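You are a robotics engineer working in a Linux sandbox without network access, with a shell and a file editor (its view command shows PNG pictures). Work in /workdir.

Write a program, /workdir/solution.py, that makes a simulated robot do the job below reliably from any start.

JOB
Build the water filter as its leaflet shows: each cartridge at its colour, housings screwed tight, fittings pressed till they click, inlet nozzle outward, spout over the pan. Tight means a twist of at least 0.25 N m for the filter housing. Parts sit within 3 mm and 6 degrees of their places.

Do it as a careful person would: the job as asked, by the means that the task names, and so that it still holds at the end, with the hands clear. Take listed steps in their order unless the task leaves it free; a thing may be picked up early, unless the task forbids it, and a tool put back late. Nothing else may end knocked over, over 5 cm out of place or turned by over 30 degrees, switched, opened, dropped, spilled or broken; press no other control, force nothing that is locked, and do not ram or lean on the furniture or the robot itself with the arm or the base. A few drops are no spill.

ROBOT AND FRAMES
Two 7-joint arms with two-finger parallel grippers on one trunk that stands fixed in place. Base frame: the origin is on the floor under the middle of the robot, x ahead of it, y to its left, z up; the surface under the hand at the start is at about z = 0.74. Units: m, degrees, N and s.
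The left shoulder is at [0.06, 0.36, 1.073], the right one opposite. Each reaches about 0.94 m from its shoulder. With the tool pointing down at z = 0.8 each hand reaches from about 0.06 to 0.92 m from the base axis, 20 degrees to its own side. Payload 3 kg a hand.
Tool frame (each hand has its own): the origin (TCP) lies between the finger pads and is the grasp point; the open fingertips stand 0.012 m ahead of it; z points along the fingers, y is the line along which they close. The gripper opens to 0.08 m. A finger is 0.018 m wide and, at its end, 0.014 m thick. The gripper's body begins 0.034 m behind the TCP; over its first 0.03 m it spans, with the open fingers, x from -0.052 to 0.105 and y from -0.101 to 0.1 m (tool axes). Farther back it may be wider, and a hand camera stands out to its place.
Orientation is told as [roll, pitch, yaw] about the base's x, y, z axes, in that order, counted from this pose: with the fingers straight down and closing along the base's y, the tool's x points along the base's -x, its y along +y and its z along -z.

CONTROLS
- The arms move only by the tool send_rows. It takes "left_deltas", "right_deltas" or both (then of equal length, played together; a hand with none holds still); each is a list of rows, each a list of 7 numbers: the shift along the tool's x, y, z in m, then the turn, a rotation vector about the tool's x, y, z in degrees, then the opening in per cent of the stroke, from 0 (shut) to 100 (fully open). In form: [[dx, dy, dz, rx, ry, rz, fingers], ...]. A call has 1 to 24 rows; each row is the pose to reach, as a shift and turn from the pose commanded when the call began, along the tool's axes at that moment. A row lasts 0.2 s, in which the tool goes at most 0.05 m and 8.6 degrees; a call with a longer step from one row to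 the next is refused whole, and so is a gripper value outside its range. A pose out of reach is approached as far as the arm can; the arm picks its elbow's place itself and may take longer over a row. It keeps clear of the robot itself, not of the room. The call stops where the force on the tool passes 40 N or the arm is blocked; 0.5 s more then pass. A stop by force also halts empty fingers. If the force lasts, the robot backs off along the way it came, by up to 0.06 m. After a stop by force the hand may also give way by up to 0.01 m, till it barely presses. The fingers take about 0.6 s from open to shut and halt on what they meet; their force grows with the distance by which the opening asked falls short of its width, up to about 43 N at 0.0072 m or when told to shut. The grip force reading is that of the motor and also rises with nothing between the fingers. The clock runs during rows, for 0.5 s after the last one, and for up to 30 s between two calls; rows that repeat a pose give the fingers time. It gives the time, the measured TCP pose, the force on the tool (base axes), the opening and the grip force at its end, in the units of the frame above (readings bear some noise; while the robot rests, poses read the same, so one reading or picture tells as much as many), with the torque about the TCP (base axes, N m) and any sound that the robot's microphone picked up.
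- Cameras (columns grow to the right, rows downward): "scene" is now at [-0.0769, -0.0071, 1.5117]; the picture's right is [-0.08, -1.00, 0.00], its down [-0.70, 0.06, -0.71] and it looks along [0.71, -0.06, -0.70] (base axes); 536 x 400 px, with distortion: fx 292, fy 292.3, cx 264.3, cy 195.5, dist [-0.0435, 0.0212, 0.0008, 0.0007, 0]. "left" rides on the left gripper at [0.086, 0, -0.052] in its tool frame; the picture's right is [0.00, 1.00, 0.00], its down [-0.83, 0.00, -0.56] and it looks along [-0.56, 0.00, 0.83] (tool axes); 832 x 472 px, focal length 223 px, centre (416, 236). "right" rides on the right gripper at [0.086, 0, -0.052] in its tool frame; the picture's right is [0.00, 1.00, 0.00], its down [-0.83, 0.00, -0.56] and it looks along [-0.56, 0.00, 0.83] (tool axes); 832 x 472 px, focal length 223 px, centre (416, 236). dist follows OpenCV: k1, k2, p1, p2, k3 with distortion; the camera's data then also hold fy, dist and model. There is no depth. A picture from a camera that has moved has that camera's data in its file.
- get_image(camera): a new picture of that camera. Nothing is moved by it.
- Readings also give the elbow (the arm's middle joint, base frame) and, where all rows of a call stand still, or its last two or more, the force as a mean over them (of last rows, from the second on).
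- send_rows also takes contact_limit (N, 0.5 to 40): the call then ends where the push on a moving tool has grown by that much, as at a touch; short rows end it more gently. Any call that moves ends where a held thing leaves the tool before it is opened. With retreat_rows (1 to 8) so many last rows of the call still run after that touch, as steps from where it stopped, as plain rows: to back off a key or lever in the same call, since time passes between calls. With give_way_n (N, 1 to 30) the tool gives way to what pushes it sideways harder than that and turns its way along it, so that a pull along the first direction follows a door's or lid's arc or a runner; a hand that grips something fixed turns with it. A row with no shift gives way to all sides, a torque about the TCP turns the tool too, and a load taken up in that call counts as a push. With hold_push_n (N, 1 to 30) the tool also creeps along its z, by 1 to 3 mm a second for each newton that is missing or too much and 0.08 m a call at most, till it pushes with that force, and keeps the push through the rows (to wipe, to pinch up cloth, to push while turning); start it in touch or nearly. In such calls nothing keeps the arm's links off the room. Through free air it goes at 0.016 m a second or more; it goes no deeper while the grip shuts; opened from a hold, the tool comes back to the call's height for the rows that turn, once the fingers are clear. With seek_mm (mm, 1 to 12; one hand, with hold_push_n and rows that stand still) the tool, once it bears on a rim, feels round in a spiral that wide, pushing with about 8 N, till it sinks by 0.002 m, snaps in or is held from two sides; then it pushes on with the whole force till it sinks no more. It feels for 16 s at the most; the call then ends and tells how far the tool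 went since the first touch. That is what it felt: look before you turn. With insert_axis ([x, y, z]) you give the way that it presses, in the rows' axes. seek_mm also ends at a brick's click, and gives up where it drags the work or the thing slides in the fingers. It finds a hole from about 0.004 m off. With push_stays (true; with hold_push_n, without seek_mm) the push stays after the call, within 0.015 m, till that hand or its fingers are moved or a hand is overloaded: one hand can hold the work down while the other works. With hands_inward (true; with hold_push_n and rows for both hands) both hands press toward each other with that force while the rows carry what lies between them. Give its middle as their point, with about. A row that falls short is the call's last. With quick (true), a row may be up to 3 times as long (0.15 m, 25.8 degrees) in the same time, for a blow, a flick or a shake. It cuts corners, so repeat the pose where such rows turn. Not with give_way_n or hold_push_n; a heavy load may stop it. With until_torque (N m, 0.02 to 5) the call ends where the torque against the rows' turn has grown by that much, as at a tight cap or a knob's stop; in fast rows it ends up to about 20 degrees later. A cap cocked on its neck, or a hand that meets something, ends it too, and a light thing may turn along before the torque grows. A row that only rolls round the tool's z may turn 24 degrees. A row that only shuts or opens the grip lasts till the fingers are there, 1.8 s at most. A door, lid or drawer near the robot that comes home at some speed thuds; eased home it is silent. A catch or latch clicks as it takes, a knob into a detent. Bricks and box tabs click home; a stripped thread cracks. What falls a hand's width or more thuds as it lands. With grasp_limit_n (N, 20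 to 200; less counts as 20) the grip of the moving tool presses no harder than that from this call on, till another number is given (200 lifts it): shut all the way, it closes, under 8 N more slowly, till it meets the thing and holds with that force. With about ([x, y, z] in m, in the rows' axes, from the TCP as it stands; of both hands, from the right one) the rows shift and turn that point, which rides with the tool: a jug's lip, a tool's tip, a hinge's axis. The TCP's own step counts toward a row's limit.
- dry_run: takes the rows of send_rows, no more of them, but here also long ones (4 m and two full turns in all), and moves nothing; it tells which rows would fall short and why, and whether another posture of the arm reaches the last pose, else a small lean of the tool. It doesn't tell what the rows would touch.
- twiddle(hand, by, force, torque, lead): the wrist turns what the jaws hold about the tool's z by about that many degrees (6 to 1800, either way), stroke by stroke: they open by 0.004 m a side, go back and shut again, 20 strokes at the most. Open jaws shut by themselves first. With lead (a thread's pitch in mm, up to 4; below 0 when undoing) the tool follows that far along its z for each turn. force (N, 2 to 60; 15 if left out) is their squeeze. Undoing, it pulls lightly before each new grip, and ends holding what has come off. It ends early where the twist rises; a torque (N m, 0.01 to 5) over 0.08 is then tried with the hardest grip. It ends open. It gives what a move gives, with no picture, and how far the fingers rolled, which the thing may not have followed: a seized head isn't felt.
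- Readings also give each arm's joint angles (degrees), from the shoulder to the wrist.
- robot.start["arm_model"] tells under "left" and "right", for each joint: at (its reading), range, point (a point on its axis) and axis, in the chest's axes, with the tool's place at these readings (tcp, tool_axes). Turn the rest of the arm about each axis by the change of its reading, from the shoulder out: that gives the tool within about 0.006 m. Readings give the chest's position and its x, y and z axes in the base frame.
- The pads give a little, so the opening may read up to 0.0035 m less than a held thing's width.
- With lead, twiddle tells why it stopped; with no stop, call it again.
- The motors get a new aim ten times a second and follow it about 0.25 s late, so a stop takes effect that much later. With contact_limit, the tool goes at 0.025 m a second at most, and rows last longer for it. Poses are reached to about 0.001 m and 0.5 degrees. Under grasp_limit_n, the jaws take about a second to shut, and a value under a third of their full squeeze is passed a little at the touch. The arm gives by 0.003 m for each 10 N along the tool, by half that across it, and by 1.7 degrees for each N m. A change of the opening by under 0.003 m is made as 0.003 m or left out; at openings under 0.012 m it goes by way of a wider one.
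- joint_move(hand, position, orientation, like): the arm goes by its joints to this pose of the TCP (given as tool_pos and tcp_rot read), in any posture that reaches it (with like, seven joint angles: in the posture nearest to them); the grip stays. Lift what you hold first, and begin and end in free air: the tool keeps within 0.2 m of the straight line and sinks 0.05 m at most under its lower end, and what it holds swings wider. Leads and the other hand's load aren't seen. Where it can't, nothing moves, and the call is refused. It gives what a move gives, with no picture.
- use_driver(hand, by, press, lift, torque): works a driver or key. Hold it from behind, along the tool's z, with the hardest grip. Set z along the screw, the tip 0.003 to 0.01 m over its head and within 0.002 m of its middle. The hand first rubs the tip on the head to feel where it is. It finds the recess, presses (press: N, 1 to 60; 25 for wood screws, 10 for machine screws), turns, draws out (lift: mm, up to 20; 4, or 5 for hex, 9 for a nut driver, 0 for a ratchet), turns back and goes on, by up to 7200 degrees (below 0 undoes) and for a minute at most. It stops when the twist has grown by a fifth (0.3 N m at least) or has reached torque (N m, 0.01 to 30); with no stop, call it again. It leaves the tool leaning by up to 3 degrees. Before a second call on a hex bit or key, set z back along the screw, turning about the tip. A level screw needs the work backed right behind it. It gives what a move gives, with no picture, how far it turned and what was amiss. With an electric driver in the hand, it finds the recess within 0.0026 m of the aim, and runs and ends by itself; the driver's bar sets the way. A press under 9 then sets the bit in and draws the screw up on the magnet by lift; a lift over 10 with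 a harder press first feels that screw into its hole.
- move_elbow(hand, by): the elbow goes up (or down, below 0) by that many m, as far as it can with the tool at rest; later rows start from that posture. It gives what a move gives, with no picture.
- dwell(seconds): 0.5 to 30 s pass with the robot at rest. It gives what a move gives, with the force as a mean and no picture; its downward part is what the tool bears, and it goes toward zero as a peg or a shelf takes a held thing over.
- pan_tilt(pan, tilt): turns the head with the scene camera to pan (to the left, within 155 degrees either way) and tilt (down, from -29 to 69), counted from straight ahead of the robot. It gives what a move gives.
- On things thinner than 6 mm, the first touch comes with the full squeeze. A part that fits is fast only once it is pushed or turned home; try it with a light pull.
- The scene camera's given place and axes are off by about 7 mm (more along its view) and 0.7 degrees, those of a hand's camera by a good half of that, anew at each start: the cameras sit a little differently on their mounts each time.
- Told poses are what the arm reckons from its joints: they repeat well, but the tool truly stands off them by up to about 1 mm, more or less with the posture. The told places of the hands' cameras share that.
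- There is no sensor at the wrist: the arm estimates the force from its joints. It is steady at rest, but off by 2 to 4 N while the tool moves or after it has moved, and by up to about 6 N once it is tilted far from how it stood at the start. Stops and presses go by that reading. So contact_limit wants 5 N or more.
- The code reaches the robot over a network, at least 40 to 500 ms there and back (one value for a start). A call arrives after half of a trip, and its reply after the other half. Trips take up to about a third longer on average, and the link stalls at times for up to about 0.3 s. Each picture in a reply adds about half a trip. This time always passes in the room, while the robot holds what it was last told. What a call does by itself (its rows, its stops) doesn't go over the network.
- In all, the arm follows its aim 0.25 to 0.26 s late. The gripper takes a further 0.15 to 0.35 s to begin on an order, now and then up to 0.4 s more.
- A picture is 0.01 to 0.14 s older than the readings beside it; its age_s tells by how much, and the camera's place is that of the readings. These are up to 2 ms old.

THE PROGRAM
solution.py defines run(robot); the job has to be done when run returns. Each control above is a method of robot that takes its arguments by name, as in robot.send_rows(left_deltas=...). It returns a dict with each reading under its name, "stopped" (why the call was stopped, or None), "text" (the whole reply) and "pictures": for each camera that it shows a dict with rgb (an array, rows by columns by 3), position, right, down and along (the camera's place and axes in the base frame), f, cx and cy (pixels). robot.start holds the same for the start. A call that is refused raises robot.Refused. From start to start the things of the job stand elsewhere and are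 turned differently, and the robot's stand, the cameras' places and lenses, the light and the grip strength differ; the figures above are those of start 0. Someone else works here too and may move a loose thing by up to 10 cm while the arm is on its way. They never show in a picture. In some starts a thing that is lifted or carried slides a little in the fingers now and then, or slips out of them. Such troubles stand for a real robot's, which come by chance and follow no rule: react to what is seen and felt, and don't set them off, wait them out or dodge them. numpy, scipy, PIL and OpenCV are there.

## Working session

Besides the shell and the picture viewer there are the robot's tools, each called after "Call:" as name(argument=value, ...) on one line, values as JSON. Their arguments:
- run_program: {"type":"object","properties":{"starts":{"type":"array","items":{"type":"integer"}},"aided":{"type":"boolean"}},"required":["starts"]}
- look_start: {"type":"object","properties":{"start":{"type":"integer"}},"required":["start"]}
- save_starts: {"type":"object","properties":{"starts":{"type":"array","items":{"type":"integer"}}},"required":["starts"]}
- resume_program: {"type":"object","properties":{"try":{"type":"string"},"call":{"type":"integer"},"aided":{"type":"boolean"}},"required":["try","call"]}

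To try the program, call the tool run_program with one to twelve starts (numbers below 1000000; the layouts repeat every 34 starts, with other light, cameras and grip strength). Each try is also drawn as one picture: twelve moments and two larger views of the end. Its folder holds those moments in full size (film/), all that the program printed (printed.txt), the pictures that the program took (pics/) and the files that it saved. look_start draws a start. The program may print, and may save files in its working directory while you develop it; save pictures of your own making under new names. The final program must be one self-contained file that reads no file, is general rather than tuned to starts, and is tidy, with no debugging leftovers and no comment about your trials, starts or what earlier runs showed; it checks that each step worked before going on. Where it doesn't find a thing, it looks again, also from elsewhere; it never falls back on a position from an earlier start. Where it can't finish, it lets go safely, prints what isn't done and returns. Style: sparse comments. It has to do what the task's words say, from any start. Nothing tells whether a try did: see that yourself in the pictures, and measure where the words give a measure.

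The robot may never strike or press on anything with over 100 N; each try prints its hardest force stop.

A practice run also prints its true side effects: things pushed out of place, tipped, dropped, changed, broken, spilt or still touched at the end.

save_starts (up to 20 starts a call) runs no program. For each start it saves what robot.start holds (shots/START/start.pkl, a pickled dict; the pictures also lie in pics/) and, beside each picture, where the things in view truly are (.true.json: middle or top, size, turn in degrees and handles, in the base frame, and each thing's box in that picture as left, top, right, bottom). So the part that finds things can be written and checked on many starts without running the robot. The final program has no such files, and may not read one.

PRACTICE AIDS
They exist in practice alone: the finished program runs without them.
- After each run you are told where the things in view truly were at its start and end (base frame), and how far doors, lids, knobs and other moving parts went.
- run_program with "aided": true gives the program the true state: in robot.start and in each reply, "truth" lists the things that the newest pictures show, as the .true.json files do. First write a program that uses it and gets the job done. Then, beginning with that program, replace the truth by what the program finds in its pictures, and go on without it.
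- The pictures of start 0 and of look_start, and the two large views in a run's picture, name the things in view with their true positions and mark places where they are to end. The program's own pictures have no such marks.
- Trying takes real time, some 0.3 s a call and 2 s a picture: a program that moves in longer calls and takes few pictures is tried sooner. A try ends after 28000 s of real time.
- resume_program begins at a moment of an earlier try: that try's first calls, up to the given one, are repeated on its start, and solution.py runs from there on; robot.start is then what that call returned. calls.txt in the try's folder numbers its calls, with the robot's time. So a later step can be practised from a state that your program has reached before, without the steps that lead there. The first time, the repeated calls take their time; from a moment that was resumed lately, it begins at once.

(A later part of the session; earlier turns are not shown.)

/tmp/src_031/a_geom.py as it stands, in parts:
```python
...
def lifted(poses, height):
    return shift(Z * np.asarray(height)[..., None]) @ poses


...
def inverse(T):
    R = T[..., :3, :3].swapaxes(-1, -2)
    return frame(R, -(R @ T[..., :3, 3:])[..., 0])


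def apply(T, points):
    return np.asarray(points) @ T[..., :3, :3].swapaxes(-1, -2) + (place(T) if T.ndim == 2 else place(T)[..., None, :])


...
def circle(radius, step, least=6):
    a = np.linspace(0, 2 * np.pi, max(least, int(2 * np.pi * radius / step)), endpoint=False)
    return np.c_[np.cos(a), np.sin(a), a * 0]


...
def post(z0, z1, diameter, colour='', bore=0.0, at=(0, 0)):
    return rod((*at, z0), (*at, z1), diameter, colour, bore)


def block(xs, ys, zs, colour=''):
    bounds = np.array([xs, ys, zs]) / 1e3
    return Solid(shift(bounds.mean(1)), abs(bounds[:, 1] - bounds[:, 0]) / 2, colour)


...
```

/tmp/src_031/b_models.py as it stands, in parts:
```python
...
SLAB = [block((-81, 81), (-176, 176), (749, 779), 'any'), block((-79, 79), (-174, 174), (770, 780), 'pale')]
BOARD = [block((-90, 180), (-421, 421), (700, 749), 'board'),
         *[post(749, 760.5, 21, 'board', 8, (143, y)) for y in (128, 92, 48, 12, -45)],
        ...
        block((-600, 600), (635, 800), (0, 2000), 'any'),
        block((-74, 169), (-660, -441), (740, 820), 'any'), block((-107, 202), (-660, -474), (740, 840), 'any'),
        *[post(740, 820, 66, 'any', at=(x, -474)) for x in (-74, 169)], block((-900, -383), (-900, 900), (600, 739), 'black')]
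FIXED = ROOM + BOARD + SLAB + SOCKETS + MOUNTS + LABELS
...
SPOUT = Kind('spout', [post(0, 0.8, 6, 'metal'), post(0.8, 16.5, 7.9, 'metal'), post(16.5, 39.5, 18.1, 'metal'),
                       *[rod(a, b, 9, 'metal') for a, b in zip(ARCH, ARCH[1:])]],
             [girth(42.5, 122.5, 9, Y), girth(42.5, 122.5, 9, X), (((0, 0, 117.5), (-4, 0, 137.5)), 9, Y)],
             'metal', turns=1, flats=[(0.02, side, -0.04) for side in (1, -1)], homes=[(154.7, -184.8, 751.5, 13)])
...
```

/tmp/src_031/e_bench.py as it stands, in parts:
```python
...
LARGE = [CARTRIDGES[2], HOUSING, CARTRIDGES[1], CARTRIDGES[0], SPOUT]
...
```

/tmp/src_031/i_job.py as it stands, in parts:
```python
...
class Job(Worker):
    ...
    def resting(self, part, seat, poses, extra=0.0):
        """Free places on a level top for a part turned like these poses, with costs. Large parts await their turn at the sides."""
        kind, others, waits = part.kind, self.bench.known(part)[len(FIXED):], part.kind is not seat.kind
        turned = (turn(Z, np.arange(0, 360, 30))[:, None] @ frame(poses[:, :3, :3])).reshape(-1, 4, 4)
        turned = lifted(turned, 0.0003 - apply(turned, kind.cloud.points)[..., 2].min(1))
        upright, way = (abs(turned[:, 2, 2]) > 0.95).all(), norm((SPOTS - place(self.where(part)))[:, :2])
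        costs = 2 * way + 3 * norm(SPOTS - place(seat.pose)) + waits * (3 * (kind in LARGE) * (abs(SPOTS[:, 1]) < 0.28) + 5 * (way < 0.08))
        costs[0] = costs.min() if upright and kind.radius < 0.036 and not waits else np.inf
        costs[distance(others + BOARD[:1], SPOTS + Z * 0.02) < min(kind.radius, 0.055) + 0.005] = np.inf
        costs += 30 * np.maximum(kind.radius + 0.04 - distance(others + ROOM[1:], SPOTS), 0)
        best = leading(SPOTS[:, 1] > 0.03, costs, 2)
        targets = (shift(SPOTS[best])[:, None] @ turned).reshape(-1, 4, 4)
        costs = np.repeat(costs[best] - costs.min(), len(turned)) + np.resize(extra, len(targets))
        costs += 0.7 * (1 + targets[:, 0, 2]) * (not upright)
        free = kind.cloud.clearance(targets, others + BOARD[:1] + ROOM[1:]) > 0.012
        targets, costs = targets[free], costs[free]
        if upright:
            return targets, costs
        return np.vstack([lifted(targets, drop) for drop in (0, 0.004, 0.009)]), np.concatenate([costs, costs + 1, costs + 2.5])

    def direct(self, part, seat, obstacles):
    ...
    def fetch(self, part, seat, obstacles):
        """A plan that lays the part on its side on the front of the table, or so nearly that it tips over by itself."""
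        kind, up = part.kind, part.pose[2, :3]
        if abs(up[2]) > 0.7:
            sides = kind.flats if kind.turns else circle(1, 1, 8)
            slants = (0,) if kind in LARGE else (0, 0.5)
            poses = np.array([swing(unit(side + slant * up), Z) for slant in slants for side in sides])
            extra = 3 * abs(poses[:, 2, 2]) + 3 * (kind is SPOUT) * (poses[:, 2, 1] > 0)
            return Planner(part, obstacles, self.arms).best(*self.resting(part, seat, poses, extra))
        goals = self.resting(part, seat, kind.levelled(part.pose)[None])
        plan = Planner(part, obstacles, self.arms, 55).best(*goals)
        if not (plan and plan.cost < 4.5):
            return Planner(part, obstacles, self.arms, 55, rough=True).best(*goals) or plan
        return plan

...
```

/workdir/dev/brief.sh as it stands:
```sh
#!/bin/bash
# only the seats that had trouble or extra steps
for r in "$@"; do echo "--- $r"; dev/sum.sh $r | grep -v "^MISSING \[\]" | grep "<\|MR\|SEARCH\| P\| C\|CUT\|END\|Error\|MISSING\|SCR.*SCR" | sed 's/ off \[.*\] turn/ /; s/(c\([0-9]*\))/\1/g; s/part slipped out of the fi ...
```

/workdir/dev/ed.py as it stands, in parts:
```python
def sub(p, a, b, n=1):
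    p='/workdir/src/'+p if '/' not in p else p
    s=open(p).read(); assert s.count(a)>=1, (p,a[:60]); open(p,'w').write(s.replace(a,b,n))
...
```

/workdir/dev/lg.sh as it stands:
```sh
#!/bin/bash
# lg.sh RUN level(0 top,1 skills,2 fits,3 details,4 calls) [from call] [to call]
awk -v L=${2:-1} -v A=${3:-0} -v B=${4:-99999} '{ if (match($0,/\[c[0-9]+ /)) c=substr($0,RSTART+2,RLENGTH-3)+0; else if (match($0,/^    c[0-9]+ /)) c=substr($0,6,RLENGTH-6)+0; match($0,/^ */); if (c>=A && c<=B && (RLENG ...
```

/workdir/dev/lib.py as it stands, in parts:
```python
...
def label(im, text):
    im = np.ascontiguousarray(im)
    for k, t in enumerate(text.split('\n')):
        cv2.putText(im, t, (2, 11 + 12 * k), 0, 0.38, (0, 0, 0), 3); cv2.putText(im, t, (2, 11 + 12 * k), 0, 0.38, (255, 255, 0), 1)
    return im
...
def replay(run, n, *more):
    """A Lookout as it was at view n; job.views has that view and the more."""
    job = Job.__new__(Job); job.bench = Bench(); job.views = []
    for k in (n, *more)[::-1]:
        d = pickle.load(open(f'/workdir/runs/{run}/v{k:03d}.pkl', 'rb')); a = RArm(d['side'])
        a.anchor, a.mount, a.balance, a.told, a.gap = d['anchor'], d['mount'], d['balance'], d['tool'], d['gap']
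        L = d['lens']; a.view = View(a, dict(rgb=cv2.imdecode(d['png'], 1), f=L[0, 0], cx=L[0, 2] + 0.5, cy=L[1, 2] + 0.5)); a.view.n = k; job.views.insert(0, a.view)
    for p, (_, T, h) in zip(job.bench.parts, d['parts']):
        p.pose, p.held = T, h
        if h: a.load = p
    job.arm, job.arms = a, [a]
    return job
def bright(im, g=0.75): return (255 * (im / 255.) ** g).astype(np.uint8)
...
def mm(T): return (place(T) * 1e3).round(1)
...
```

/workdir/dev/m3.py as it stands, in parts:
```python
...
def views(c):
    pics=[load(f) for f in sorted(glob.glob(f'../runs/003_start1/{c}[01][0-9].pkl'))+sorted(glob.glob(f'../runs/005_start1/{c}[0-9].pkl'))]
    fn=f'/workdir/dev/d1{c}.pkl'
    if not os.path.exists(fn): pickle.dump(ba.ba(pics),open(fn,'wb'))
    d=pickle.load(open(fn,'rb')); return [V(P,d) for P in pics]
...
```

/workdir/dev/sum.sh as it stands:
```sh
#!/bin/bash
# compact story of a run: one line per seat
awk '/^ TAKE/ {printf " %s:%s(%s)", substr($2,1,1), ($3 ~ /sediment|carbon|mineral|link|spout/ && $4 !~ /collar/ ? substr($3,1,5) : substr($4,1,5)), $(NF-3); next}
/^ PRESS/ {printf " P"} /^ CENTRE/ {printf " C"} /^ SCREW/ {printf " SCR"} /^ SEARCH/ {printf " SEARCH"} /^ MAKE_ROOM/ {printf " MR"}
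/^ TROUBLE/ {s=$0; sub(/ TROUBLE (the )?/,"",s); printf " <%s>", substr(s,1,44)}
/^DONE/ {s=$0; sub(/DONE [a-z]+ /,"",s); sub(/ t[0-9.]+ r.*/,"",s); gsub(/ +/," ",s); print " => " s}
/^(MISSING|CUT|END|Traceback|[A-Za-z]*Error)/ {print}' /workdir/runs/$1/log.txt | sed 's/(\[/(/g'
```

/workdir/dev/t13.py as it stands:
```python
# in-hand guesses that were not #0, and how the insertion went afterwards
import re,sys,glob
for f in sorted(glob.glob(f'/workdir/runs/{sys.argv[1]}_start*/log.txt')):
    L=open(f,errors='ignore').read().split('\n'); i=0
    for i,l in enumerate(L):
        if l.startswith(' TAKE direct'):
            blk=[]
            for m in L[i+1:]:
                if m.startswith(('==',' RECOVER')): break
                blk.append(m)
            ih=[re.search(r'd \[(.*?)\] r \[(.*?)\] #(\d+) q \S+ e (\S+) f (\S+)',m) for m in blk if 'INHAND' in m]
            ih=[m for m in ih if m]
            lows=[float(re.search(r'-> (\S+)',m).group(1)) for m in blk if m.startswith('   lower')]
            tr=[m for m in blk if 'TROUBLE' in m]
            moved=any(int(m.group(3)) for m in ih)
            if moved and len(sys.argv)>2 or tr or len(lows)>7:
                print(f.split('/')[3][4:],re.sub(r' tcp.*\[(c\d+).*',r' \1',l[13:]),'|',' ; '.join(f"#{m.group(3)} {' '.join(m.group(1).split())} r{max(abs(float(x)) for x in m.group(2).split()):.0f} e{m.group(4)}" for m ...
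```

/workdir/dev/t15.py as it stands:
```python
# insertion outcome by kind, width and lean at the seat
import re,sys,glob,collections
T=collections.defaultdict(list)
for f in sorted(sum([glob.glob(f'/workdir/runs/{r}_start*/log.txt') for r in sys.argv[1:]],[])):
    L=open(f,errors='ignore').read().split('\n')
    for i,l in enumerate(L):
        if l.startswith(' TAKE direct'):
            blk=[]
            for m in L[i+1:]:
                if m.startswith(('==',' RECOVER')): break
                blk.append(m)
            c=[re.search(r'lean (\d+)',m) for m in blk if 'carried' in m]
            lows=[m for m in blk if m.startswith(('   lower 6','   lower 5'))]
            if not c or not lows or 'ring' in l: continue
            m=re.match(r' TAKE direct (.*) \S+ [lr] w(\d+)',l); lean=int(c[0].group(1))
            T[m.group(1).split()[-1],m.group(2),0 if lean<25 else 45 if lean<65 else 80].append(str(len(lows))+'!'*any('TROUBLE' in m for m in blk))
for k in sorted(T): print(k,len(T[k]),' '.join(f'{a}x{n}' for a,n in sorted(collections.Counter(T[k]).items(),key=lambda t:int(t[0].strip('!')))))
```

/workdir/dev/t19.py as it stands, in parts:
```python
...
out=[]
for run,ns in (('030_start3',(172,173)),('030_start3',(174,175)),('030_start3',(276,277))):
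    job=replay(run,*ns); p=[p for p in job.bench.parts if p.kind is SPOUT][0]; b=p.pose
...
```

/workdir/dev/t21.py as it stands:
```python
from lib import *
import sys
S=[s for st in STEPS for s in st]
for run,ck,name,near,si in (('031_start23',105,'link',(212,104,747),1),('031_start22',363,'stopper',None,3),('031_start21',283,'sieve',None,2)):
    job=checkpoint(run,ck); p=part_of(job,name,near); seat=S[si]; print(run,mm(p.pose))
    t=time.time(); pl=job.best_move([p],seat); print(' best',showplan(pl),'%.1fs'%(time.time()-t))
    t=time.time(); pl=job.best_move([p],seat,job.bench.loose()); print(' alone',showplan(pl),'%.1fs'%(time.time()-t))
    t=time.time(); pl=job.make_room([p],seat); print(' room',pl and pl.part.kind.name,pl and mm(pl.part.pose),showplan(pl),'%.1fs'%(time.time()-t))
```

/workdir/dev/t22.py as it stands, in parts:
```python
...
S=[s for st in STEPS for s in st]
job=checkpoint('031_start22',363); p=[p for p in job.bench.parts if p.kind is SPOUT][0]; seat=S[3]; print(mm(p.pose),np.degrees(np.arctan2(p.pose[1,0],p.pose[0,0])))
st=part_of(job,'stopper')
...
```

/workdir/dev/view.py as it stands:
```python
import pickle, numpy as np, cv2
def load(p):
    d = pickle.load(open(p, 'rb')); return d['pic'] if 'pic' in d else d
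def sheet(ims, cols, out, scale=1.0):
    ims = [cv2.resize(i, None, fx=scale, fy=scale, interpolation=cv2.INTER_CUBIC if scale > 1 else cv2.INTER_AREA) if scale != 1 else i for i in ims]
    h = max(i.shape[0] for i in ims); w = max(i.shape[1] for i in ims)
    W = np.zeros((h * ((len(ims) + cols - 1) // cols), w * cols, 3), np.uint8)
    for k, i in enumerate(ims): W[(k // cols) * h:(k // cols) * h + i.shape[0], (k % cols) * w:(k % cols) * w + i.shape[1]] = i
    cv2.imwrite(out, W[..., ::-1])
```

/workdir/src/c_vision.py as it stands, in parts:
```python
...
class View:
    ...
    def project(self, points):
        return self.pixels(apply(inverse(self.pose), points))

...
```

View /workdir/dev/o.png

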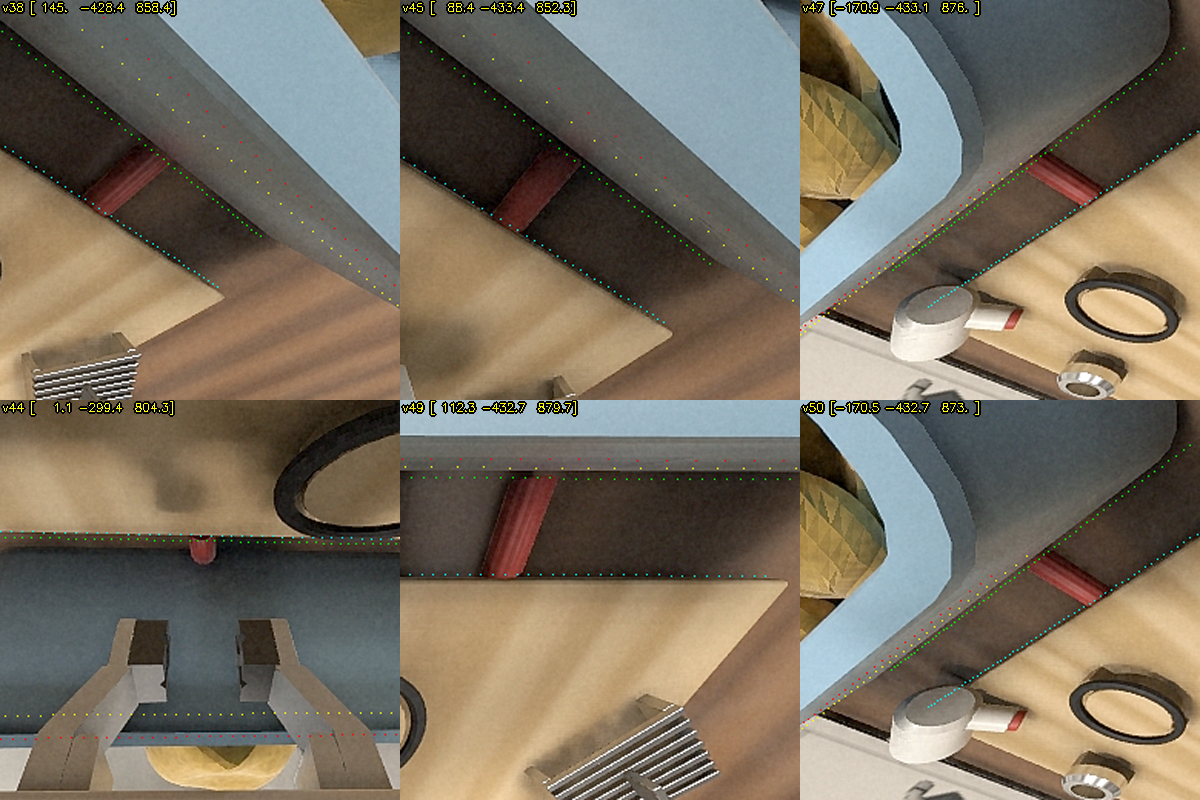

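```bash
cd /workdir; cat > dev/t23.py <<'E'
from lib import *
out=[]
for run in ('031_start19','031_start20','031_start21','031_start22','031_start23','031_start25','031_start27','030_start3'):
  for n in (9,):
    job=replay(run,n); v=job.views[0]; 
    v.arm.anchor,v.arm.mount=[pickle.load(open(f'/workdir/runs/{run}/v{k:03d}.pkl','rb')) for k in range(11,60) if pickle.load(open(f'/workdir/runs/{run}/v{k:03d}.pkl','rb'))['side']=='right'][0].get('anchor'),[pickle.load(open(f'/workdir/runs/{run}/v{k:03d}.pkl','rb')) for k in range(11,60) if pickle.load(open(f'/workdir/runs/{run}/v{k:03d}.pkl','rb'))['side']=='right'][0].get('mount')
    im=bright(v.rgb); c=v.project(np.array([[0.1,-0.44,0.78]]))[0].astype(int); c=np.clip(c,(75,75),(832-75,472-75))
    im=cv2.resize(im[c[1]-75:c[1]+75,c[0]-75:c[0]+75],(300,300),interpolation=cv2.INTER_CUBIC)
    for y,z,col in ((-446,740,(0,255,0)),(-445,821,(255,0,0)),(-420,749,(0,255,255))):
        P=np.array([(x,y,z) for x in np.arange(-80,170,6.)])/1e3; P=P[apply(inverse(v.pose),P)[:,2]>0.01]
        for u in v.project(P): cv2.circle(im,tuple(np.round((u-c+75.25)*2).astype(int).tolist()),0,col,-1)
    out.append(label(im,f'{run} {mm(v.pose)}'))
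cv2.imwrite('dev/o.png',np.vstack([np.hstack(out[:4]),np.hstack(out[4:])])[...,::-1])
E
dev/py dev/t23.py
```

```text
(no output)
```

View /workdir/dev/o.png

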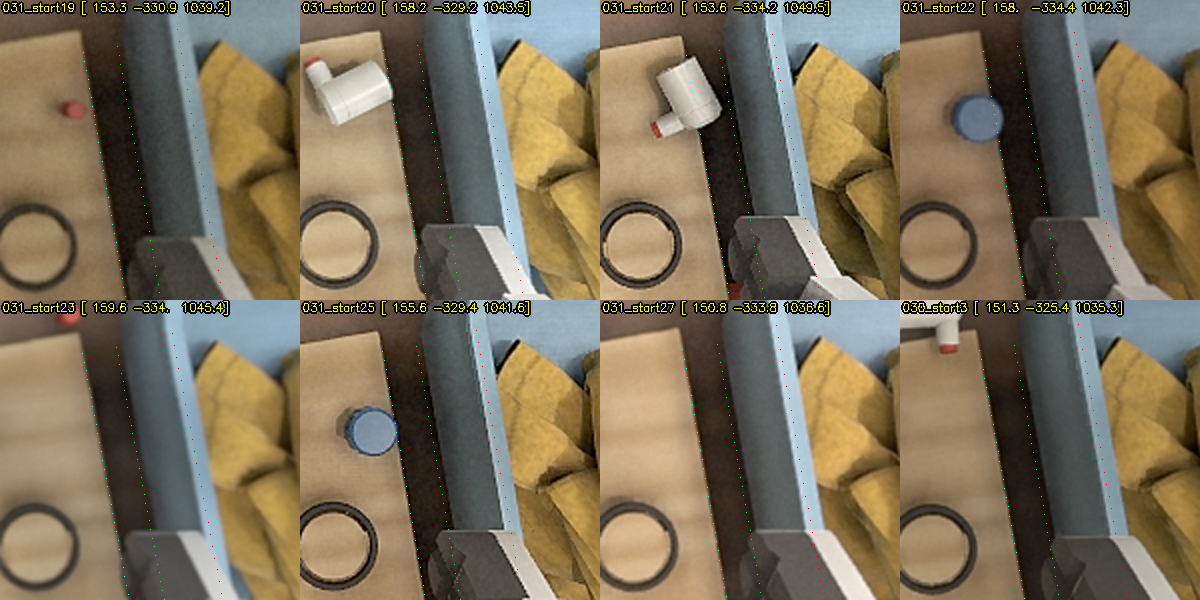

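```bash
cd /workdir; cat > dev/x1.py <<'E'
from ed import sub, span
sub('b_models.py', "block((-74, 169), (-660, -441), (740, 820), 'any'), block((-107, 202), (-660, -474), (740, 840), 'any'),", "block((-74, 169), (-660, -445), (740, 822), 'any'), block((-107, 202), (-660, -478), (740, 840), 'any'),")
sub('b_models.py', "post(740, 820, 66, 'any', at=(x, -474))", "post(740, 822, 66, 'any', at=(x, -478))")
sub('b_models.py', "block((-90, 180), (-421, 421), (700, 749), 'board')", "block((-90, 180), (-420, 420), (700, 749), 'board')")
sub('i_job.py', """        return np.vstack([lifted(targets, drop) for drop in (0, 0.004, 0.009)]), np.concatenate([costs, costs + 1, costs + 2.5])
""", """        drops = 0, 0.004, 0.009, 0.016
        return np.vstack([lifted(targets, drop) for drop in drops]), np.concatenate([costs + 270 * drop for drop in drops])
""")
sub('i_job.py', """            slants = (0,) if kind in LARGE else (0, 0.5)
""", """            slants = (0, 0.2) if kind is SPOUT else (0,) if kind in LARGE else (0, 0.5)
""")
E
dev/py dev/x1.py; dev/py dev/t21.py; cat dev/dry.py
```

```text
031_start23 [212.1 104.2 747.6]
 best none 0.8s
 alone 17.6 l w51+16 lean 30 tcp [-8.   7.  15.7] 1.2s
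 room tap valve [176.1  50.8 757.7] 13.2 r w32+16 lean 30 tcp [ 8.   2.8 -1. ] 8.6s
031_start22 [ 206.5 -240.5  747.7]
 best none 1.8s
 alone 5.6 r w16+16 lean 45 tcp [7.7 2.  9.9] 0.6s
 room spout [ 152.4 -186.5  829.9] 11.4 r w9+16 lean 32 tcp [ 0.  -6.  27.6] 4.9s
031_start21 [   8.8 -432.6  747. ]
 best 15.5 r w11+16 lean 38 tcp [  0.5 -10.    4.5] 3.6s
 alone 12.5 r w11+16 lean 46 tcp [  0.5 -10.    6.8] 3.1s
 room sealing ring [  50.4 -365.4  760. ] 10.8 r w6+16 lean 0 tcp [-21.   12.1  13. ] 11.1s
import sys,os; sys.path.insert(0,'/workdir/dev'); os.makedirs('/tmp/dry',exist_ok=True); os.chdir('/tmp/dry')
import pickle,time
exec(open(os.environ.get('SOL','/workdir/solution.py')).read())
class R: pass
_reach=Planner.reachable
def reachable(self,costs,chosen,targets,goals):
    out=[]
    plans=_reach(self,costs,chosen,targets,goals)
    for pl in plans: pl.target=min([t for t,k in zip(targets,chosen) if np.array_equal(self.tools[k],pl.tool)],key=lambda t:comfort((t@pl.closed)[2,2]))
    return plans
Planner.reachable=reachable
for s in map(int,sys.argv[1:]):
    LOG=open(f'log{s}.txt','w'); out=[]; t0=time.time()
    r=R(); r.start=pickle.load(open(f'/workdir/shots/{s}/start.pkl','rb')); job=Job(r)
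    for a in job.arms: a.anchor=pickle.load(open(f'/workdir/dev/cache/cal{s}{a.side[0].upper()}.pkl','rb'))[1]
    for p,(n,T) in zip(job.bench.parts,pickle.load(open(f'/workdir/dev/cache/inv{s}.pkl','rb'))):
        if T is None: T=p.kind.standing(-230,480,740)
        p.pose=T
        for h in p.kind.homes:
            if norm(place(h)-place(T))<0.01: p.pose=frame((p.kind.levelled(T))[:3,:3],[*place(T)[:2],h[2,3]])
    def take(pl):
        job.plan=pl; out.append(f"{pl.stage[0].upper()}:{pl.part.kind.name.split()[0 if 'cart' in pl.part.kind.name or 'link' in pl.part.kind.name else -1][:5]} {pl.cost:.0f}{pl.arm.side[0]} {angle((pl.part.pose@pl.tool)[:3,2],-Z):.0f}/{angle((pl.target@pl.closed)[:3,2],-Z):.0f}")
        if len(out)>45: raise KeyboardInterrupt
    def insert(seat): job.plan.part.pose=job.plan.target if seat is SPOUT_STAND else seat.pose; job.plan.part.fast=True
    def set_down(T,e): job.plan.part.pose=job.plan.target
    def stop(*a): out.append('STUCK'); raise KeyboardInterrupt
    job.take,job.insert,job.set_down,job.recover,job.search=take,insert,set_down,stop,stop
    _S['start']=None; job.review=lambda seat: None
    try: job.build()
    except KeyboardInterrupt: pass
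    print(f'#{s} done {sum(bool(p.seat) for p in job.bench.parts)} moves {len(out)} {time.time()-t0:.0f}s',', '.join(out),flush=True)
```

```bash
cd /workdir; W=400 dev/brief.sh 031_start19 031_start20 031_start24 031_start25 031_start27 031_start28; grep -h BEARING runs/031_start*/log.txt | cut -c1-110; grep -B3 -A3 "passed 40\|F=\[.*[34][0-9]\.0" runs/031_start2[68]/log.txt | cut -c1-220 | head -40
```

```text
--- 031_start19
 f:elbow372 <fingers have missed the inlet elbow> f:elbow392 <fingers have missed the inlet elbow> f:elbow410 <inlet elbow lies otherwise than it seemed> f:elbow437 s:elbow472 d:elbow508 => elbow  0.4 [c547
 d:housi1009 <there is no room for the fingers> d:housi1019 SCR => housing  1.2 [c1073
END [c1137 t2259.0 r2335 u408]
--- 031_start20
 f:link99 s:link133 <things have been moved> SEARCH s:link172 d:link209 => tube  0.0 [c241
 MR f:spout329 f:stopp363 d:stopp395 => stopper  0.0 [c429
END [c1138 t2192.1 r2323 u443]
--- 031_start24
 f:valve285 <slip> SEARCH f:valve331 d:valve364 => valve  0.0 [c397
 d:ring684 P => ring  0.2 [c737
END [c1077 t1992.6 r2197 u412]
--- 031_start25
 d:knob401 <things have been moved> SEARCH d:knob440 => knob  0.0 [c471
END [c961 t1727.7 r2018 u348]
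--- 031_start27
 f:sieve172 d:sieve202 <inlet sieve isn't where it was> SEARCH d:sieve248 => sieve  4.1 [c285
 MR s:housi395 f:valve432 d:valve464 => valve  0.0 [c497
 d:knob576 <tap knob lies otherwise than it seemed> d:knob606 <tap knob lies otherwise than it seemed> d:knob637 <tap knob lies otherwise than it seemed> d:knob668 => knob  0.0 [c703
END [c1197 t2062.2 r2184 u367]
--- 031_start28
 MR MR f:spout204 f:stopp239 d:stopp272 => stopper  0.0 [c311
 s:spout991 <joint_move was refused: it found no way ther> s:spout1021 <joint_move was refused: it found no way ther> s:spout1053 <joint_move was refused: it found no way ther> s:spout1083 d:spout1120 =>  1.1 [c1163
END [c1166 t2308.9 r2341 u448]
  BEARING v73 inlet elbow -0.4 (-49.8 150.7 799.6) tilt 0.0 q 0.72 e 0.62 f 0.89 s 2.1 lead 1.00
  BEARING v168 spout -1.1 (45.2 -135.2 860.4) tilt 0.1 q 0.55 e 0.45 f 0.58 s 2.0 lead 1.00
  BEARING v78 inlet elbow 1.0 (-50.0 150.1 799.7) tilt 0.2 q 0.74 e 0.64 f 0.91 s 1.5 lead 1.00
  BEARING v177 spout 0.8 (45.0 -135.5 860.2) tilt 0.2 q 0.62 e 0.52 f 0.62 s 2.8 lead 1.00
  BEARING v78 inlet elbow 8.5 (-50.0 150.1 799.9) tilt 0.1 q 0.75 e 0.65 f 0.78 s 1.6 lead 1.00
  BEARING v80 inlet elbow -0.1 (-49.6 149.9 799.8) tilt 0.1 q 0.68 e 0.58 f 0.88 s 2.0 lead 1.00
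  BEARING v176 spout 0.0 (45.3 -135.0 860.4) tilt 0.1 q 0.66 e 0.56 f 0.58 s 2.1 lead 1.00
  BEARING v53 inlet elbow -0.4 (-50.1 149.7 799.8) tilt 0.1 q 0.71 e 0.61 f 0.91 s 1.6 lead 1.00
  BEARING v158 spout -0.1 (45.0 -135.3 860.3) tilt 0.1 q 0.64 e 0.54 f 0.51 s 2.0 lead 1.00
  BEARING v78 inlet elbow -0.5 (-50.1 149.8 799.9) tilt 0.1 q 0.73 e 0.63 f 0.95 s 1.6 lead 1.00
  BEARING v81 inlet elbow -1.3 (-50.1 149.7 800.0) tilt 0.2 q 0.73 e 0.63 f 0.93 s 1.7 lead 1.00
  BEARING v189 spout -0.4 (45.2 -135.0 860.2) tilt 0.1 q 0.57 e 0.47 f 0.55 s 2.0 lead 1.00
  BEARING v68 inlet elbow 2.2 (-49.9 149.8 799.8) tilt 0.1 q 0.72 e 0.62 f 0.95 s 1.6 lead 1.00
  BEARING v187 spout -1.1 (45.1 -135.2 860.3) tilt 0.1 q 0.63 e 0.53 f 0.51 s 2.0 lead 1.00
runs/031_start26/log.txt-    c51 109.4 l send_  p=(149.9 73.2 804.3) F=[-1.0, -1.0, -0.0] gap=47.2 
runs/031_start26/log.txt-    c52 110.6 l send_  p=(151.3 69.2 769.0) F=[-2.0, 0.0, 1.0] gap=47.2 
runs/031_start26/log.txt-    c53 112.2 l send_ {'contact_limit': 7} p=(151.0 68.5 764.4) F=[-2.0, 0.0, -0.0] gap=47.2 
runs/031_start26/log.txt:    c54 113.5 l send_  p=(151.0 68.5 764.4) F=[-2.0, 0.0, 0.0] gap=31.0 
runs/031_start26/log.txt:    c55 115.1 l send_ {'contact_limit': 10} p=(151.1 68.9 772.3) F=[-1.0, -1.0, 0.0] gap=31.0 
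runs/031_start26/log.txt:    c56 116.7 l send_ {'contact_limit': 9} p=(151.4 69.0 783.3) F=[-1.0, -0.0, -1.0] gap=31.0 
runs/031_start26/log.txt:    c57 117.8 l send_  p=(151.1 69.2 803.8) F=[-1.0, -1.0, -0.0] gap=31.0 
runs/031_start26/log.txt:    c58 119.0 l dwell  p=(151.3 69.2 804.0) F=[-1.0, -1.0, 0.0] gap=31.0 
runs/031_start26/log.txt-  INHAND v13 (15.5 -0.0 9.9) d [-0.6 -4.6 -0.5] r [  1.8  -0.1 -15. ] #15 q 0.83 e 0.73 f 0.94 s 1.2 lead 1.00
runs/031_start26/log.txt- SET_DOWN  [c59 t119.0 r405 u78]
runs/031_start26/log.txt:    c60 122.2 l send_  p=(151.1 69.1 860.0) F=[-0.0, 1.0, 0.0] gap=31.0 
runs/031_start26/log.txt:    c61 124.4 l joint  p=(86.4 88.5 845.8) F=[-1.0, -0.0, -1.0] gap=31.0 dq=1 
runs/031_start26/log.txt:    c62 126.6 l joint  p=(-24.3 65.2 847.5) F=[0.0, -1.0, 0.0] gap=31.0 dq=0 
runs/031_start26/log.txt:    c63 128.8 l joint  p=(-161.3 43.8 859.8) F=[0.0, -1.0, -0.0] gap=31.0 dq=1 
runs/031_start26/log.txt:    c64 130.6 l send_  p=(-162.2 43.5 767.8) F=[0.0, -2.0, 1.0] gap=31.0 
runs/031_start26/log.txt-  carried to (-160.0 60.0 747.9) tilt 90 lean 8 [c64 t130.6 r413 u79]
runs/031_start26/log.txt:    c65 135.2 l send_ {'contact_limit': 5} p=(-161.8 43.0 755.1) F=[-0.0, -2.0, 0.0] gap=31.0 ! ['stopped in row 19 (left hand): touch']
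runs/031_start26/log.txt-   lower 5 N -> -0.1 clicks 0 xy [ 0.2 -0.5]
runs/031_start26/log.txt-    c66 136.6 l send_  p=(-161.7 43.0 755.1) F=[-0.0, -2.0, 0.0] gap=56.9 
runs/031_start26/log.txt-    c67 137.8 l send_ {'contact_limit': 9} p=(-161.5 43.2 758.7) F=[1.0, -2.0, -2.0] gap=56.9 
--
runs/031_start26/log.txt-    c234 427.2 r send_  p=(-45.1 152.8 827.8) F=[1.0, 1.0, 0.0] gap=10.1 
runs/031_start26/log.txt-    c235 432.5 r send_ {'contact_limit': 5} p=(-44.2 152.9 808.1) F=[1.0, 0.0, -0.0] gap=10.1 ! ['stopped in row 23 (right hand): touch']
runs/031_start26/log.txt-   lower 5 N -> -0.6 clicks 1 xy [0.4 0.3]
runs/031_start26/log.txt:    c236 434.1 r send_  p=(-44.2 152.9 808.0) F=[1.0, 0.0, -0.0] gap=36.0 
runs/031_start26/log.txt:    c237 435.5 r send_  p=(-44.5 152.4 853.0) F=[-1.0, 0.0, -1.0] gap=36.0 
runs/031_start26/log.txt:    c238 436.8 r dwell  p=(-44.6 152.7 853.2) F=[-1.0, 1.0, -1.0] gap=36.0 
runs/031_start26/log.txt:    c240 440.0 r joint  p=(28.9 187.4 831.5) F=[-1.0, -0.0, -1.0] gap=36.0 dq=0 
runs/031_start26/log.txt:    c241 441.3 r dwell  p=(29.5 187.9 831.8) F=[0.0, -0.0, -1.0] gap=36.0 
runs/031_start26/log.txt-   register [ 0.3 -0.4] 0.1 n 1727 e 0.72
runs/031_start26/log.txt-  LOCATE v[38, 39] inlet sieve (-49.5 150.3 791.8) -> (-50.4 150.4 791.9) tilt 5 turn 4.7 q 0.74 e 0.64 f 0.89 s 1.5 lead 1.00
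runs/031_start26/log.txt-== inlet sieve (-50.0 150.0 792.5) [c242 t441.3 r649 u115]
--
runs/031_start26/log.txt-  plan fetch flush stopper (193.5 186.6 747.8) tilt 90 w/o 2.7 l w25+16 lean 12 10.9s
runs/031_start26/log.txt-  plan stand filter housing (136.9 189.0 809.5) tilt 0  1.2 l w51+16 lean 0 21.2s
runs/031_start26/log.txt- TAKE stand filter housing 5.2 l w51+16 lean 0 tcp (0.0 0.0 35.4) [c242 t441.3 r701 u133]
runs/031_start26/log.txt:    c243 462.1 r send_  p=(29.5 187.8 930.1) F=[0.0, 1.0, -1.0] gap=36.0 
runs/031_start26/log.txt:    c244 464.8 r joint  p=(-62.9 -121.5 1184.7) F=[0.0, 0.0, -2.0] gap=36.0 dq=2 
runs/031_start26/log.txt:    c245 467.3 r joint  p=(-328.1 -303.9 1151.3) F=[1.0, 1.0, -1.0] gap=36.0 dq=0 
runs/031_start26/log.txt-    c246 468.5 l send_  p=(-326.2 415.0 1150.3) F=[-0.0, -1.0, -1.0] gap=67.0 
```

```bash
cd /workdir; dev/py dev/t13.py 031 | cut -c1-210 | head -40; dev/py dev/t15.py 031 | head -50
```

```text
start19 inlet sieve 1.8 r w11+16 lean 15 c168 | #15 -0.4 -0.1 -0.2 r2 e0.61 ; #0 0.3 -0. 0.4 r0 e0.63 | 8 [12.0, 11.5] [-0.5] 
start19 flush stopper 5.2 r w16+16 lean 45 c226 | #0 -0.3 -0. -0.2 r0 e0.66 ; #0 -0.1 -0. 0.1 r0 e0.59 ; #0 -0.1 -0. 0.1 r0 e0.53 | 23 [9.0, 8.7] [1.5] 
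start19 filter housing 4.9 l w55+10 lean 33 c1009 |  | 0 [] [] there is no room for the finger
start19 spout 1.1 r w9+16 lean 1 c1073 | #0 -0. 0. -0. r0 e0.49 ; #16 -1.4 0.9 0. r6 e0.59 | 14 [13.6, 13.6] [-1.8] 
start20 inlet sieve 2.3 r w11+16 lean 30 c241 | #1 -0.7 -0.1 -0.8 r0 e0.67 ; #0 -0. -0. -0. r0 e0.77 ; #0 0. 0.1 -0. r0 e0.78 | 17 [13.4, 13.1] [0.9] 
start21 inlet sieve 10.2 r w11+6 lean 34 c477 |  | 0 [] [] there is no room for the finger
start21 inlet sieve 8.4 r w11+16 lean 50 c502 |  | 0 [] [] the fingers have missed the inl
start21 inlet sieve 11.0 r w11+16 lean 47 c520 |  | 0 [] [] the fingers have missed the inl
start23 link tube 4.4 r w51+16 lean 15 c73 | #1 -0.4 0. -0.9 r0 e0.63 ; #0 0.3 0. -0.3 r0 e0.74 | 3 [1.5, 1.3] [-3.8] the arm was stopped on its way:
start25 tap knob 1.6 r w30+16 lean 15 c401 |  | 0 [] [] things have been moved
start26 filter housing 6.4 l w51+6 lean 37 c975 | #2 -0.2 -0.1 1.2 r0 e0.76 | 0 [] [] the place is out of reach
start27 inlet sieve 6.6 l w11+16 lean 0 c202 |  | 0 [] [] the inlet sieve isn't where it 
start27 flush stopper 3.9 l w16+16 lean 27 c315 | #0 -0.1 0. 0. r0 e0.71 ; #0 -0. 0. 0. r0 e0.67 ; #0 -0. 0.1 -0. r0 e0.65 | 25 [8.9, 8.9] [0.7] 
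start27 tap knob 4.2 r w30+16 lean 38 c576 |  | 0 [] [] the tap knob lies otherwise tha
start27 tap knob 4.1 r w30+16 lean 37 c606 |  | 0 [] [] the tap knob lies otherwise tha
start27 tap knob 4.1 r w30+16 lean 37 c637 |  | 0 [] [] the tap knob lies otherwise tha
('cartridge', '32', 0) 21 1x18 2x1 3x2
('collar', '33', 0) 7 1x7
('elbow', '27', 0) 7 1x7
('grid', '2', 0) 7 1x4 2x1 5x1 7x1
('housing', '51', 0) 5 1x5
('housing', '51', 80) 9 1x9
('housing', '55', 45) 4 1x4
('housing', '55', 80) 2 1x2
('knob', '30', 0) 6 1x6
('knob', '30', 45) 1 1x1
('pan', '60', 0) 7 1x2 2x5
('sieve', '11', 0) 6 1x3 2x1 7x1 8x1
('sieve', '11', 45) 2 2x1 17x1
('sieve', '11', 80) 1 1x1
('spout', '9', 0) 5 1x4 5x1
('spout', '9', 45) 1 1x1
('stopper', '16', 45) 5 1x1 2x2 11x1 12x1
('stopper', '16', 80) 2 1x2
('tube', '10', 0) 9 1x9
('tube', '51', 0) 2 1x2
('tube', '51', 80) 8 1x7 1!x1
('valve', '18', 80) 7 1x7
```

```bash
cd /workdir; f(){ W=400 dev/lg.sh $1 4 $2 $3 | grep -v "^    c.*\(joint\|dwell\)" | awk '/^    c/ {match($0,/p=\([^)]*\)/); p=substr($0,RSTART+2,RLENGTH-2); next} /lower/ {printf " %s:%s%s", $2,$5, ($2==6||$2==5)? p:""; next} {print "\n" substr($0,1,150)}' | grep -v '^$'; }; f 031_start19 226 300; echo; f 031_start27 315 395; echo; f 031_start20 241 329
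```

```text
== inlet sieve (-50.0 150.0 792.5) [c226 t405.9 r619 u108]
DONE inlet sieve off [ 0.8 -0.4 -0.9] turn 2.3 [c226 t405.9 r619 u108]
== flush stopper (-50.0 -24.0 794.7) [c226 t405.9 r619 u108]
  plan direct flush stopper (29.1 -207.8 756.7) tilt 90  5.2 r w16+16 lean 45 6.2s
 TAKE direct flush stopper 5.2 r w16+16 lean 45 tcp (-7.9 -1.2 9.9) [c226 t405.9 r626 u110]
   audit v35 filt 0.40/0.87/0.7 spou 0.40/0.07/1.4
  LOCATE v[35, 36] flush stopper (29.1 -207.8 756.7) -> (29.7 -207.4 756.7) tilt 90 turn 0.4 q 0.80 e 0.70 f 0.74 s 2.0 lead 0.95
   audit v36 flus 0.65/0.90/1.0
  INHAND v37 (0.6 -0.0 13.0) d [-0.3 -0.  -0.2] r [ 0. -0. -0.] #0 q 0.76 e 0.66 f 0.89 s 1.0 lead 1.00
 INSERT flush stopper [c246 t437.0 r642 u111]
  carried to (-50.0 -24.0 794.7) tilt 0 lean 45 [c251 t449.1 r650 u112]
  INHAND v38 (0.4 -0.0 12.8) d [-0.1 -0.   0.1] r [ 0.  -0.2 -0. ] #0 q 0.69 e 0.59 f 0.47 s 1.0 lead 1.00
   register [-0.2 -0.2] 0.2 n 791 e 0.60
 6:9.0(-56.1 -29.0 813.0) 12:8.7 6:8.9(-56.2 -28.9 812.9) 12:8.4 6:10.5(-58.8 -30.9 814.5) 12:10.4 6:9.5(-56.9 -28.4 813.5) 12:8.9 6:10.4(-57.8 -30.1 814.4) 12:10.4
  INHAND v39 (0.2 -0.0 12.9) d [-0.1 -0.   0.1] r [ 0.  -0.1 -0. ] #0 q 0.63 e 0.53 f 0.44 s 1.0 lead 1.00
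   register [-0.4 -0.5] -0.3 n 781 e 0.64
 6:9.2(-56.5 -28.8 813.2) 12:9.2 6:9.1(-56.4 -28.8 813.1) 12:9.4 6:10.1(-59.6 -31.1 814.1) 12:10.0 6:9.6(-56.7 -28.8 813.6) 12:9.2 6:10.4(-58.3 -29.8 814.4) 12:9.1 6:8.9(-56.5 -28.2 812.9)

== flush stopper (-50.0 -24.0 794.7) [c315 t489.6 r712 u129]
  plan direct flush stopper (-160.1 -61.1 749.4) tilt 87  3.9 l w16+16 lean 27 4.2s
 TAKE direct flush stopper 3.9 l w16+16 lean 27 tcp (-6.0 0.1 11.7) [c315 t489.6 r716 u131]
   audit v57 mine 0.63/0.89/1.5 filt 0.56/0.71/0.8 filt 0.76/0.63/0.9 filt 0.00/0.00/0.0 carb 0.73/0.59/1.2 sedi 0.68/0.84/1.4 spou 0.59/0.03/1.3
  LOCATE v[57, 58] flush stopper (-160.1 -61.1 749.4) -> (-159.1 -60.5 748.2) tilt 81 turn 6.5 q 0.79 e 0.69 f 0.80 s 1.9 lead 0.75
   audit v58 flus 0.71/0.90/0.8
  INHAND v59 (-5.9 0.0 12.0) d [-0.1  0.   0. ] r [-0.  0.  0.] #0 q 0.81 e 0.71 f 0.85 s 0.8 lead 1.00
 INSERT flush stopper [c334 t513.9 r731 u132]
  carried to (-50.0 -24.0 794.7) tilt 0 lean 54 [c338 t521.3 r736 u133]
  INHAND v60 (-6.0 0.0 12.0) d [-0.  0.  0.] r [-0. -0.  0.] #0 q 0.64 e 0.67 f -0.12 s 0.8 lead 1.00
   register [ 0.3 -0.4] 1.3 n 1326 e 0.70
 6:8.9(-53.6 -29.0 815.5) 12:8.9 6:9.4(-53.4 -30.9 816.0) 12:9.3 6:9.0(-53.4 -28.7 815.6) 12:9.0 6:9.2(-53.1 -30.3 815.8) 12:9.3 6:8.7(-53.8 -28.0 815.3) 12:8.7
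  INHAND v61 (-6.0 0.1 12.1) d [-0.   0.1 -0. ] r [-0.  0.  0.] #0 q 0.63 e 0.65 f -0.08 s 0.8 lead 1.00
   register [ 0.4 -0.3] -0.6 n 1313 e 0.70
 6:8.9(-53.6 -29.1 815.5) 12:8.9 6:9.1(-53.7 -30.3 815.7) 12:9.2 6:8.9(-52.1 -28.9 815.5) 12:8.9 6:8.8(-52.5 -29.7 815.4) 12:8.8 6:8.8(-53.4 -28.5 815.4) 12:9.0 6:9.3(-55.9 -31.8 815.9) 12:9.4 6:3.3(-52.3 -28.2 809.9) 12:2.2 20:0.7
== flush stopper (-50.0 -24.0 794.7) [c395 t601.6 r787 u134]
DONE flush stopper off [0. 0. 0.] turn 0.0 [c395 t601.6 r787 u134]
== tap valve (-50.0 -66.0 797.5) [c395 t601.6 r787 u134]
  plan direct tap valve (211.3 111.5 748.7) tilt 90  none 0.8s
  plan stand tap valve (211.3 111.5 748.7) tilt 90  none 1.3s
  plan fetch tap valve (211.3 111.5 748.7) tilt 90  none 4.3s
 MAKE_ROOM  [c395 t601.6 r794 u136]
  plan direct tap valve (211.3 111.5 748.7) tilt 90 w/o none 1.4s
  plan stand tap valve (211.3 111.5 748.7) tilt 90 w/o none 1.0s
  plan fetch tap valve (211.3 111.5 748.7) tilt 90 w/o 3.6 l w18+16 lean 30 4.5s
  plan direct tap valve (211.3 111.5 748.7) tilt 90 w/o none 2.8s
  plan stand tap valve (211.3 111.5 748.7) tilt 90 w/o none 3.1s
  plan fetch tap valve (211.3 111.5 748.7) tilt 90 w/o 3.6 l w18+16 lean 30 6.4s
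  plan stand filter housing (165.6 184.2 776.5) tilt 90  4.4 l w51+16 lean 17 18.4s
 TAKE stand filter housing 8.4 l w51+16 lean 17 tcp (3.6 1.8 6.8) [c395 t601.6 r831 u148]

== link tube (-50.0 26.0 797.7) [c241 t431.6 r702 u130]
DONE link tube off [0. 0. 0.] turn 0.0 [c241 t431.6 r702 u130]
== inlet sieve (-50.0 150.0 792.5) [c241 t431.6 r702 u130]
  plan direct inlet sieve (27.7 -307.9 762.0) tilt 0  2.3 r w11+16 lean 30 50.1s
 TAKE direct inlet sieve 2.3 r w11+16 lean 30 tcp (0.0 0.0 15.9) [c241 t431.6 r752 u155]
   audit v43 carb 0.68/0.68/1.0 spou 0.48/0.26/0.6
  LOCATE v[43, 44] inlet sieve (27.7 -307.9 762.0) -> (26.4 -307.8 762.0) tilt 0 turn 0.0 q 0.83 e 0.73 f 0.83 s 2.1 lead 1.00
   audit v44 inle 0.79/0.86/1.1
  INHAND v45 (8.0 -0.0 14.3) d [-0.7 -0.1 -0.8] r [ 0.   0.1 -0. ] #1 q 0.77 e 0.67 f 0.93 s 1.1 lead 1.00
 INSERT inlet sieve [c260 t482.4 r771 u156]
  carried to (-50.0 150.0 792.5) tilt 0 lean 30 [c264 t492.4 r778 u157]
  INHAND v46 (7.3 -0.1 13.5) d [-0. -0. -0.] r [ 0.   0.1 -0. ] #0 q 0.87 e 0.77 f 0.91 s 1.1 lead 1.00
   register [-0.2 -0.1] -1.2 n 548 e 0.75
 5:13.4(-50.0 150.3 821.2) 5:13.1(-50.1 150.5 820.9) 5:14.6(-48.8 148.2 822.4) 5:13.5(-50.6 149.6 821.3) 5:14.6(-48.1 149.6 822.4)
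  INHAND v47 (7.2 -0.1 13.4) d [ 0.   0.1 -0. ] r [ 0.   0.1 -0. ] #0 q 0.88 e 0.78 f 0.90 s 1.1 lead 1.00
   register [ 0.  -0.3] -1.1 n 550 e 0.75
 5:13.5(-50.4 150.2 821.3) 5:13.1(-50.5 150.7 820.9) 5:14.4(-48.4 148.2 822.2) 5:14.5(-50.1 148.3 822.3) 5:14.0(-49.7 150.7 821.8) 5:12.6(-50.7 151.4 820.4) 5:14.4(-47.2 147.9 822.2) 5:12.8(-51.9 150.4 820.6) 5:12.9(-50.5 150.9 820.7) 5:14.4(-48.5 147.8 822.2) 5:14.4(-48.3 149.8 822.2) 5:0.9(-51.7 151.8 808.7)
   register [-0.3  0. ] -0.7 n 814 e 0.72
  LOCATE v[48, 49] inlet sieve (-52.1 152.0 793.4) -> (-50.0 150.3 792.5) tilt 2 turn 2.0 q 0.73 e 0.63 f 0.80 s 1.6 lead 1.00
== inlet sieve (-50.0 150.0 792.5) [c329 t575.4 r829 u159]
DONE inlet sieve off [-0.   0.3 -0. ] turn 1.8 [c329 t575.4 r829 u159]
== flush stopper (-50.0 -24.0 794.7) [c329 t575.4 r829 u159]
  plan direct flush stopper (214.1 -186.1 747.8) tilt 90  none 2.2s
  plan stand flush stopper (214.1 -186.1 747.8) tilt 90  none 2.2s
  plan fetch flush stopper (214.1 -186.1 747.8) tilt 90  none 5.3s
 MAKE_ROOM  [c329 t575.4 r839 u162]
  plan direct flush stopper (214.1 -186.1 747.8) tilt 90 w/o none 2.1s
  plan stand flush stopper (214.1 -186.1 747.8) tilt 90 w/o none 2.3s
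  plan fetch flush stopper (214.1 -186.1 747.8) tilt 90 w/o 2.6 r w16+16 lean 8 3.7s
  plan direct flush stopper (214.1 -186.1 747.8) tilt 90 w/o none 2.0s
  plan stand flush stopper (214.1 -186.1 747.8) tilt 90 w/o none 2.5s
  plan fetch flush stopper (214.1 -186.1 747.8) tilt 90 w/o 2.6 r w16+16 lean 8 4.8s
  plan stand spout (152.2 -185.8 829.9) tilt 2  none 0.0s
  plan fetch spout (152.2 -185.8 829.9) tilt 2  5.1 r w9+24 lean 60 10.9s
 TAKE fetch spout 13.1 r w9+24 lean 60 tcp (0.0 -6.0 -10.2) [c329 t575.4 r867 u171]
```

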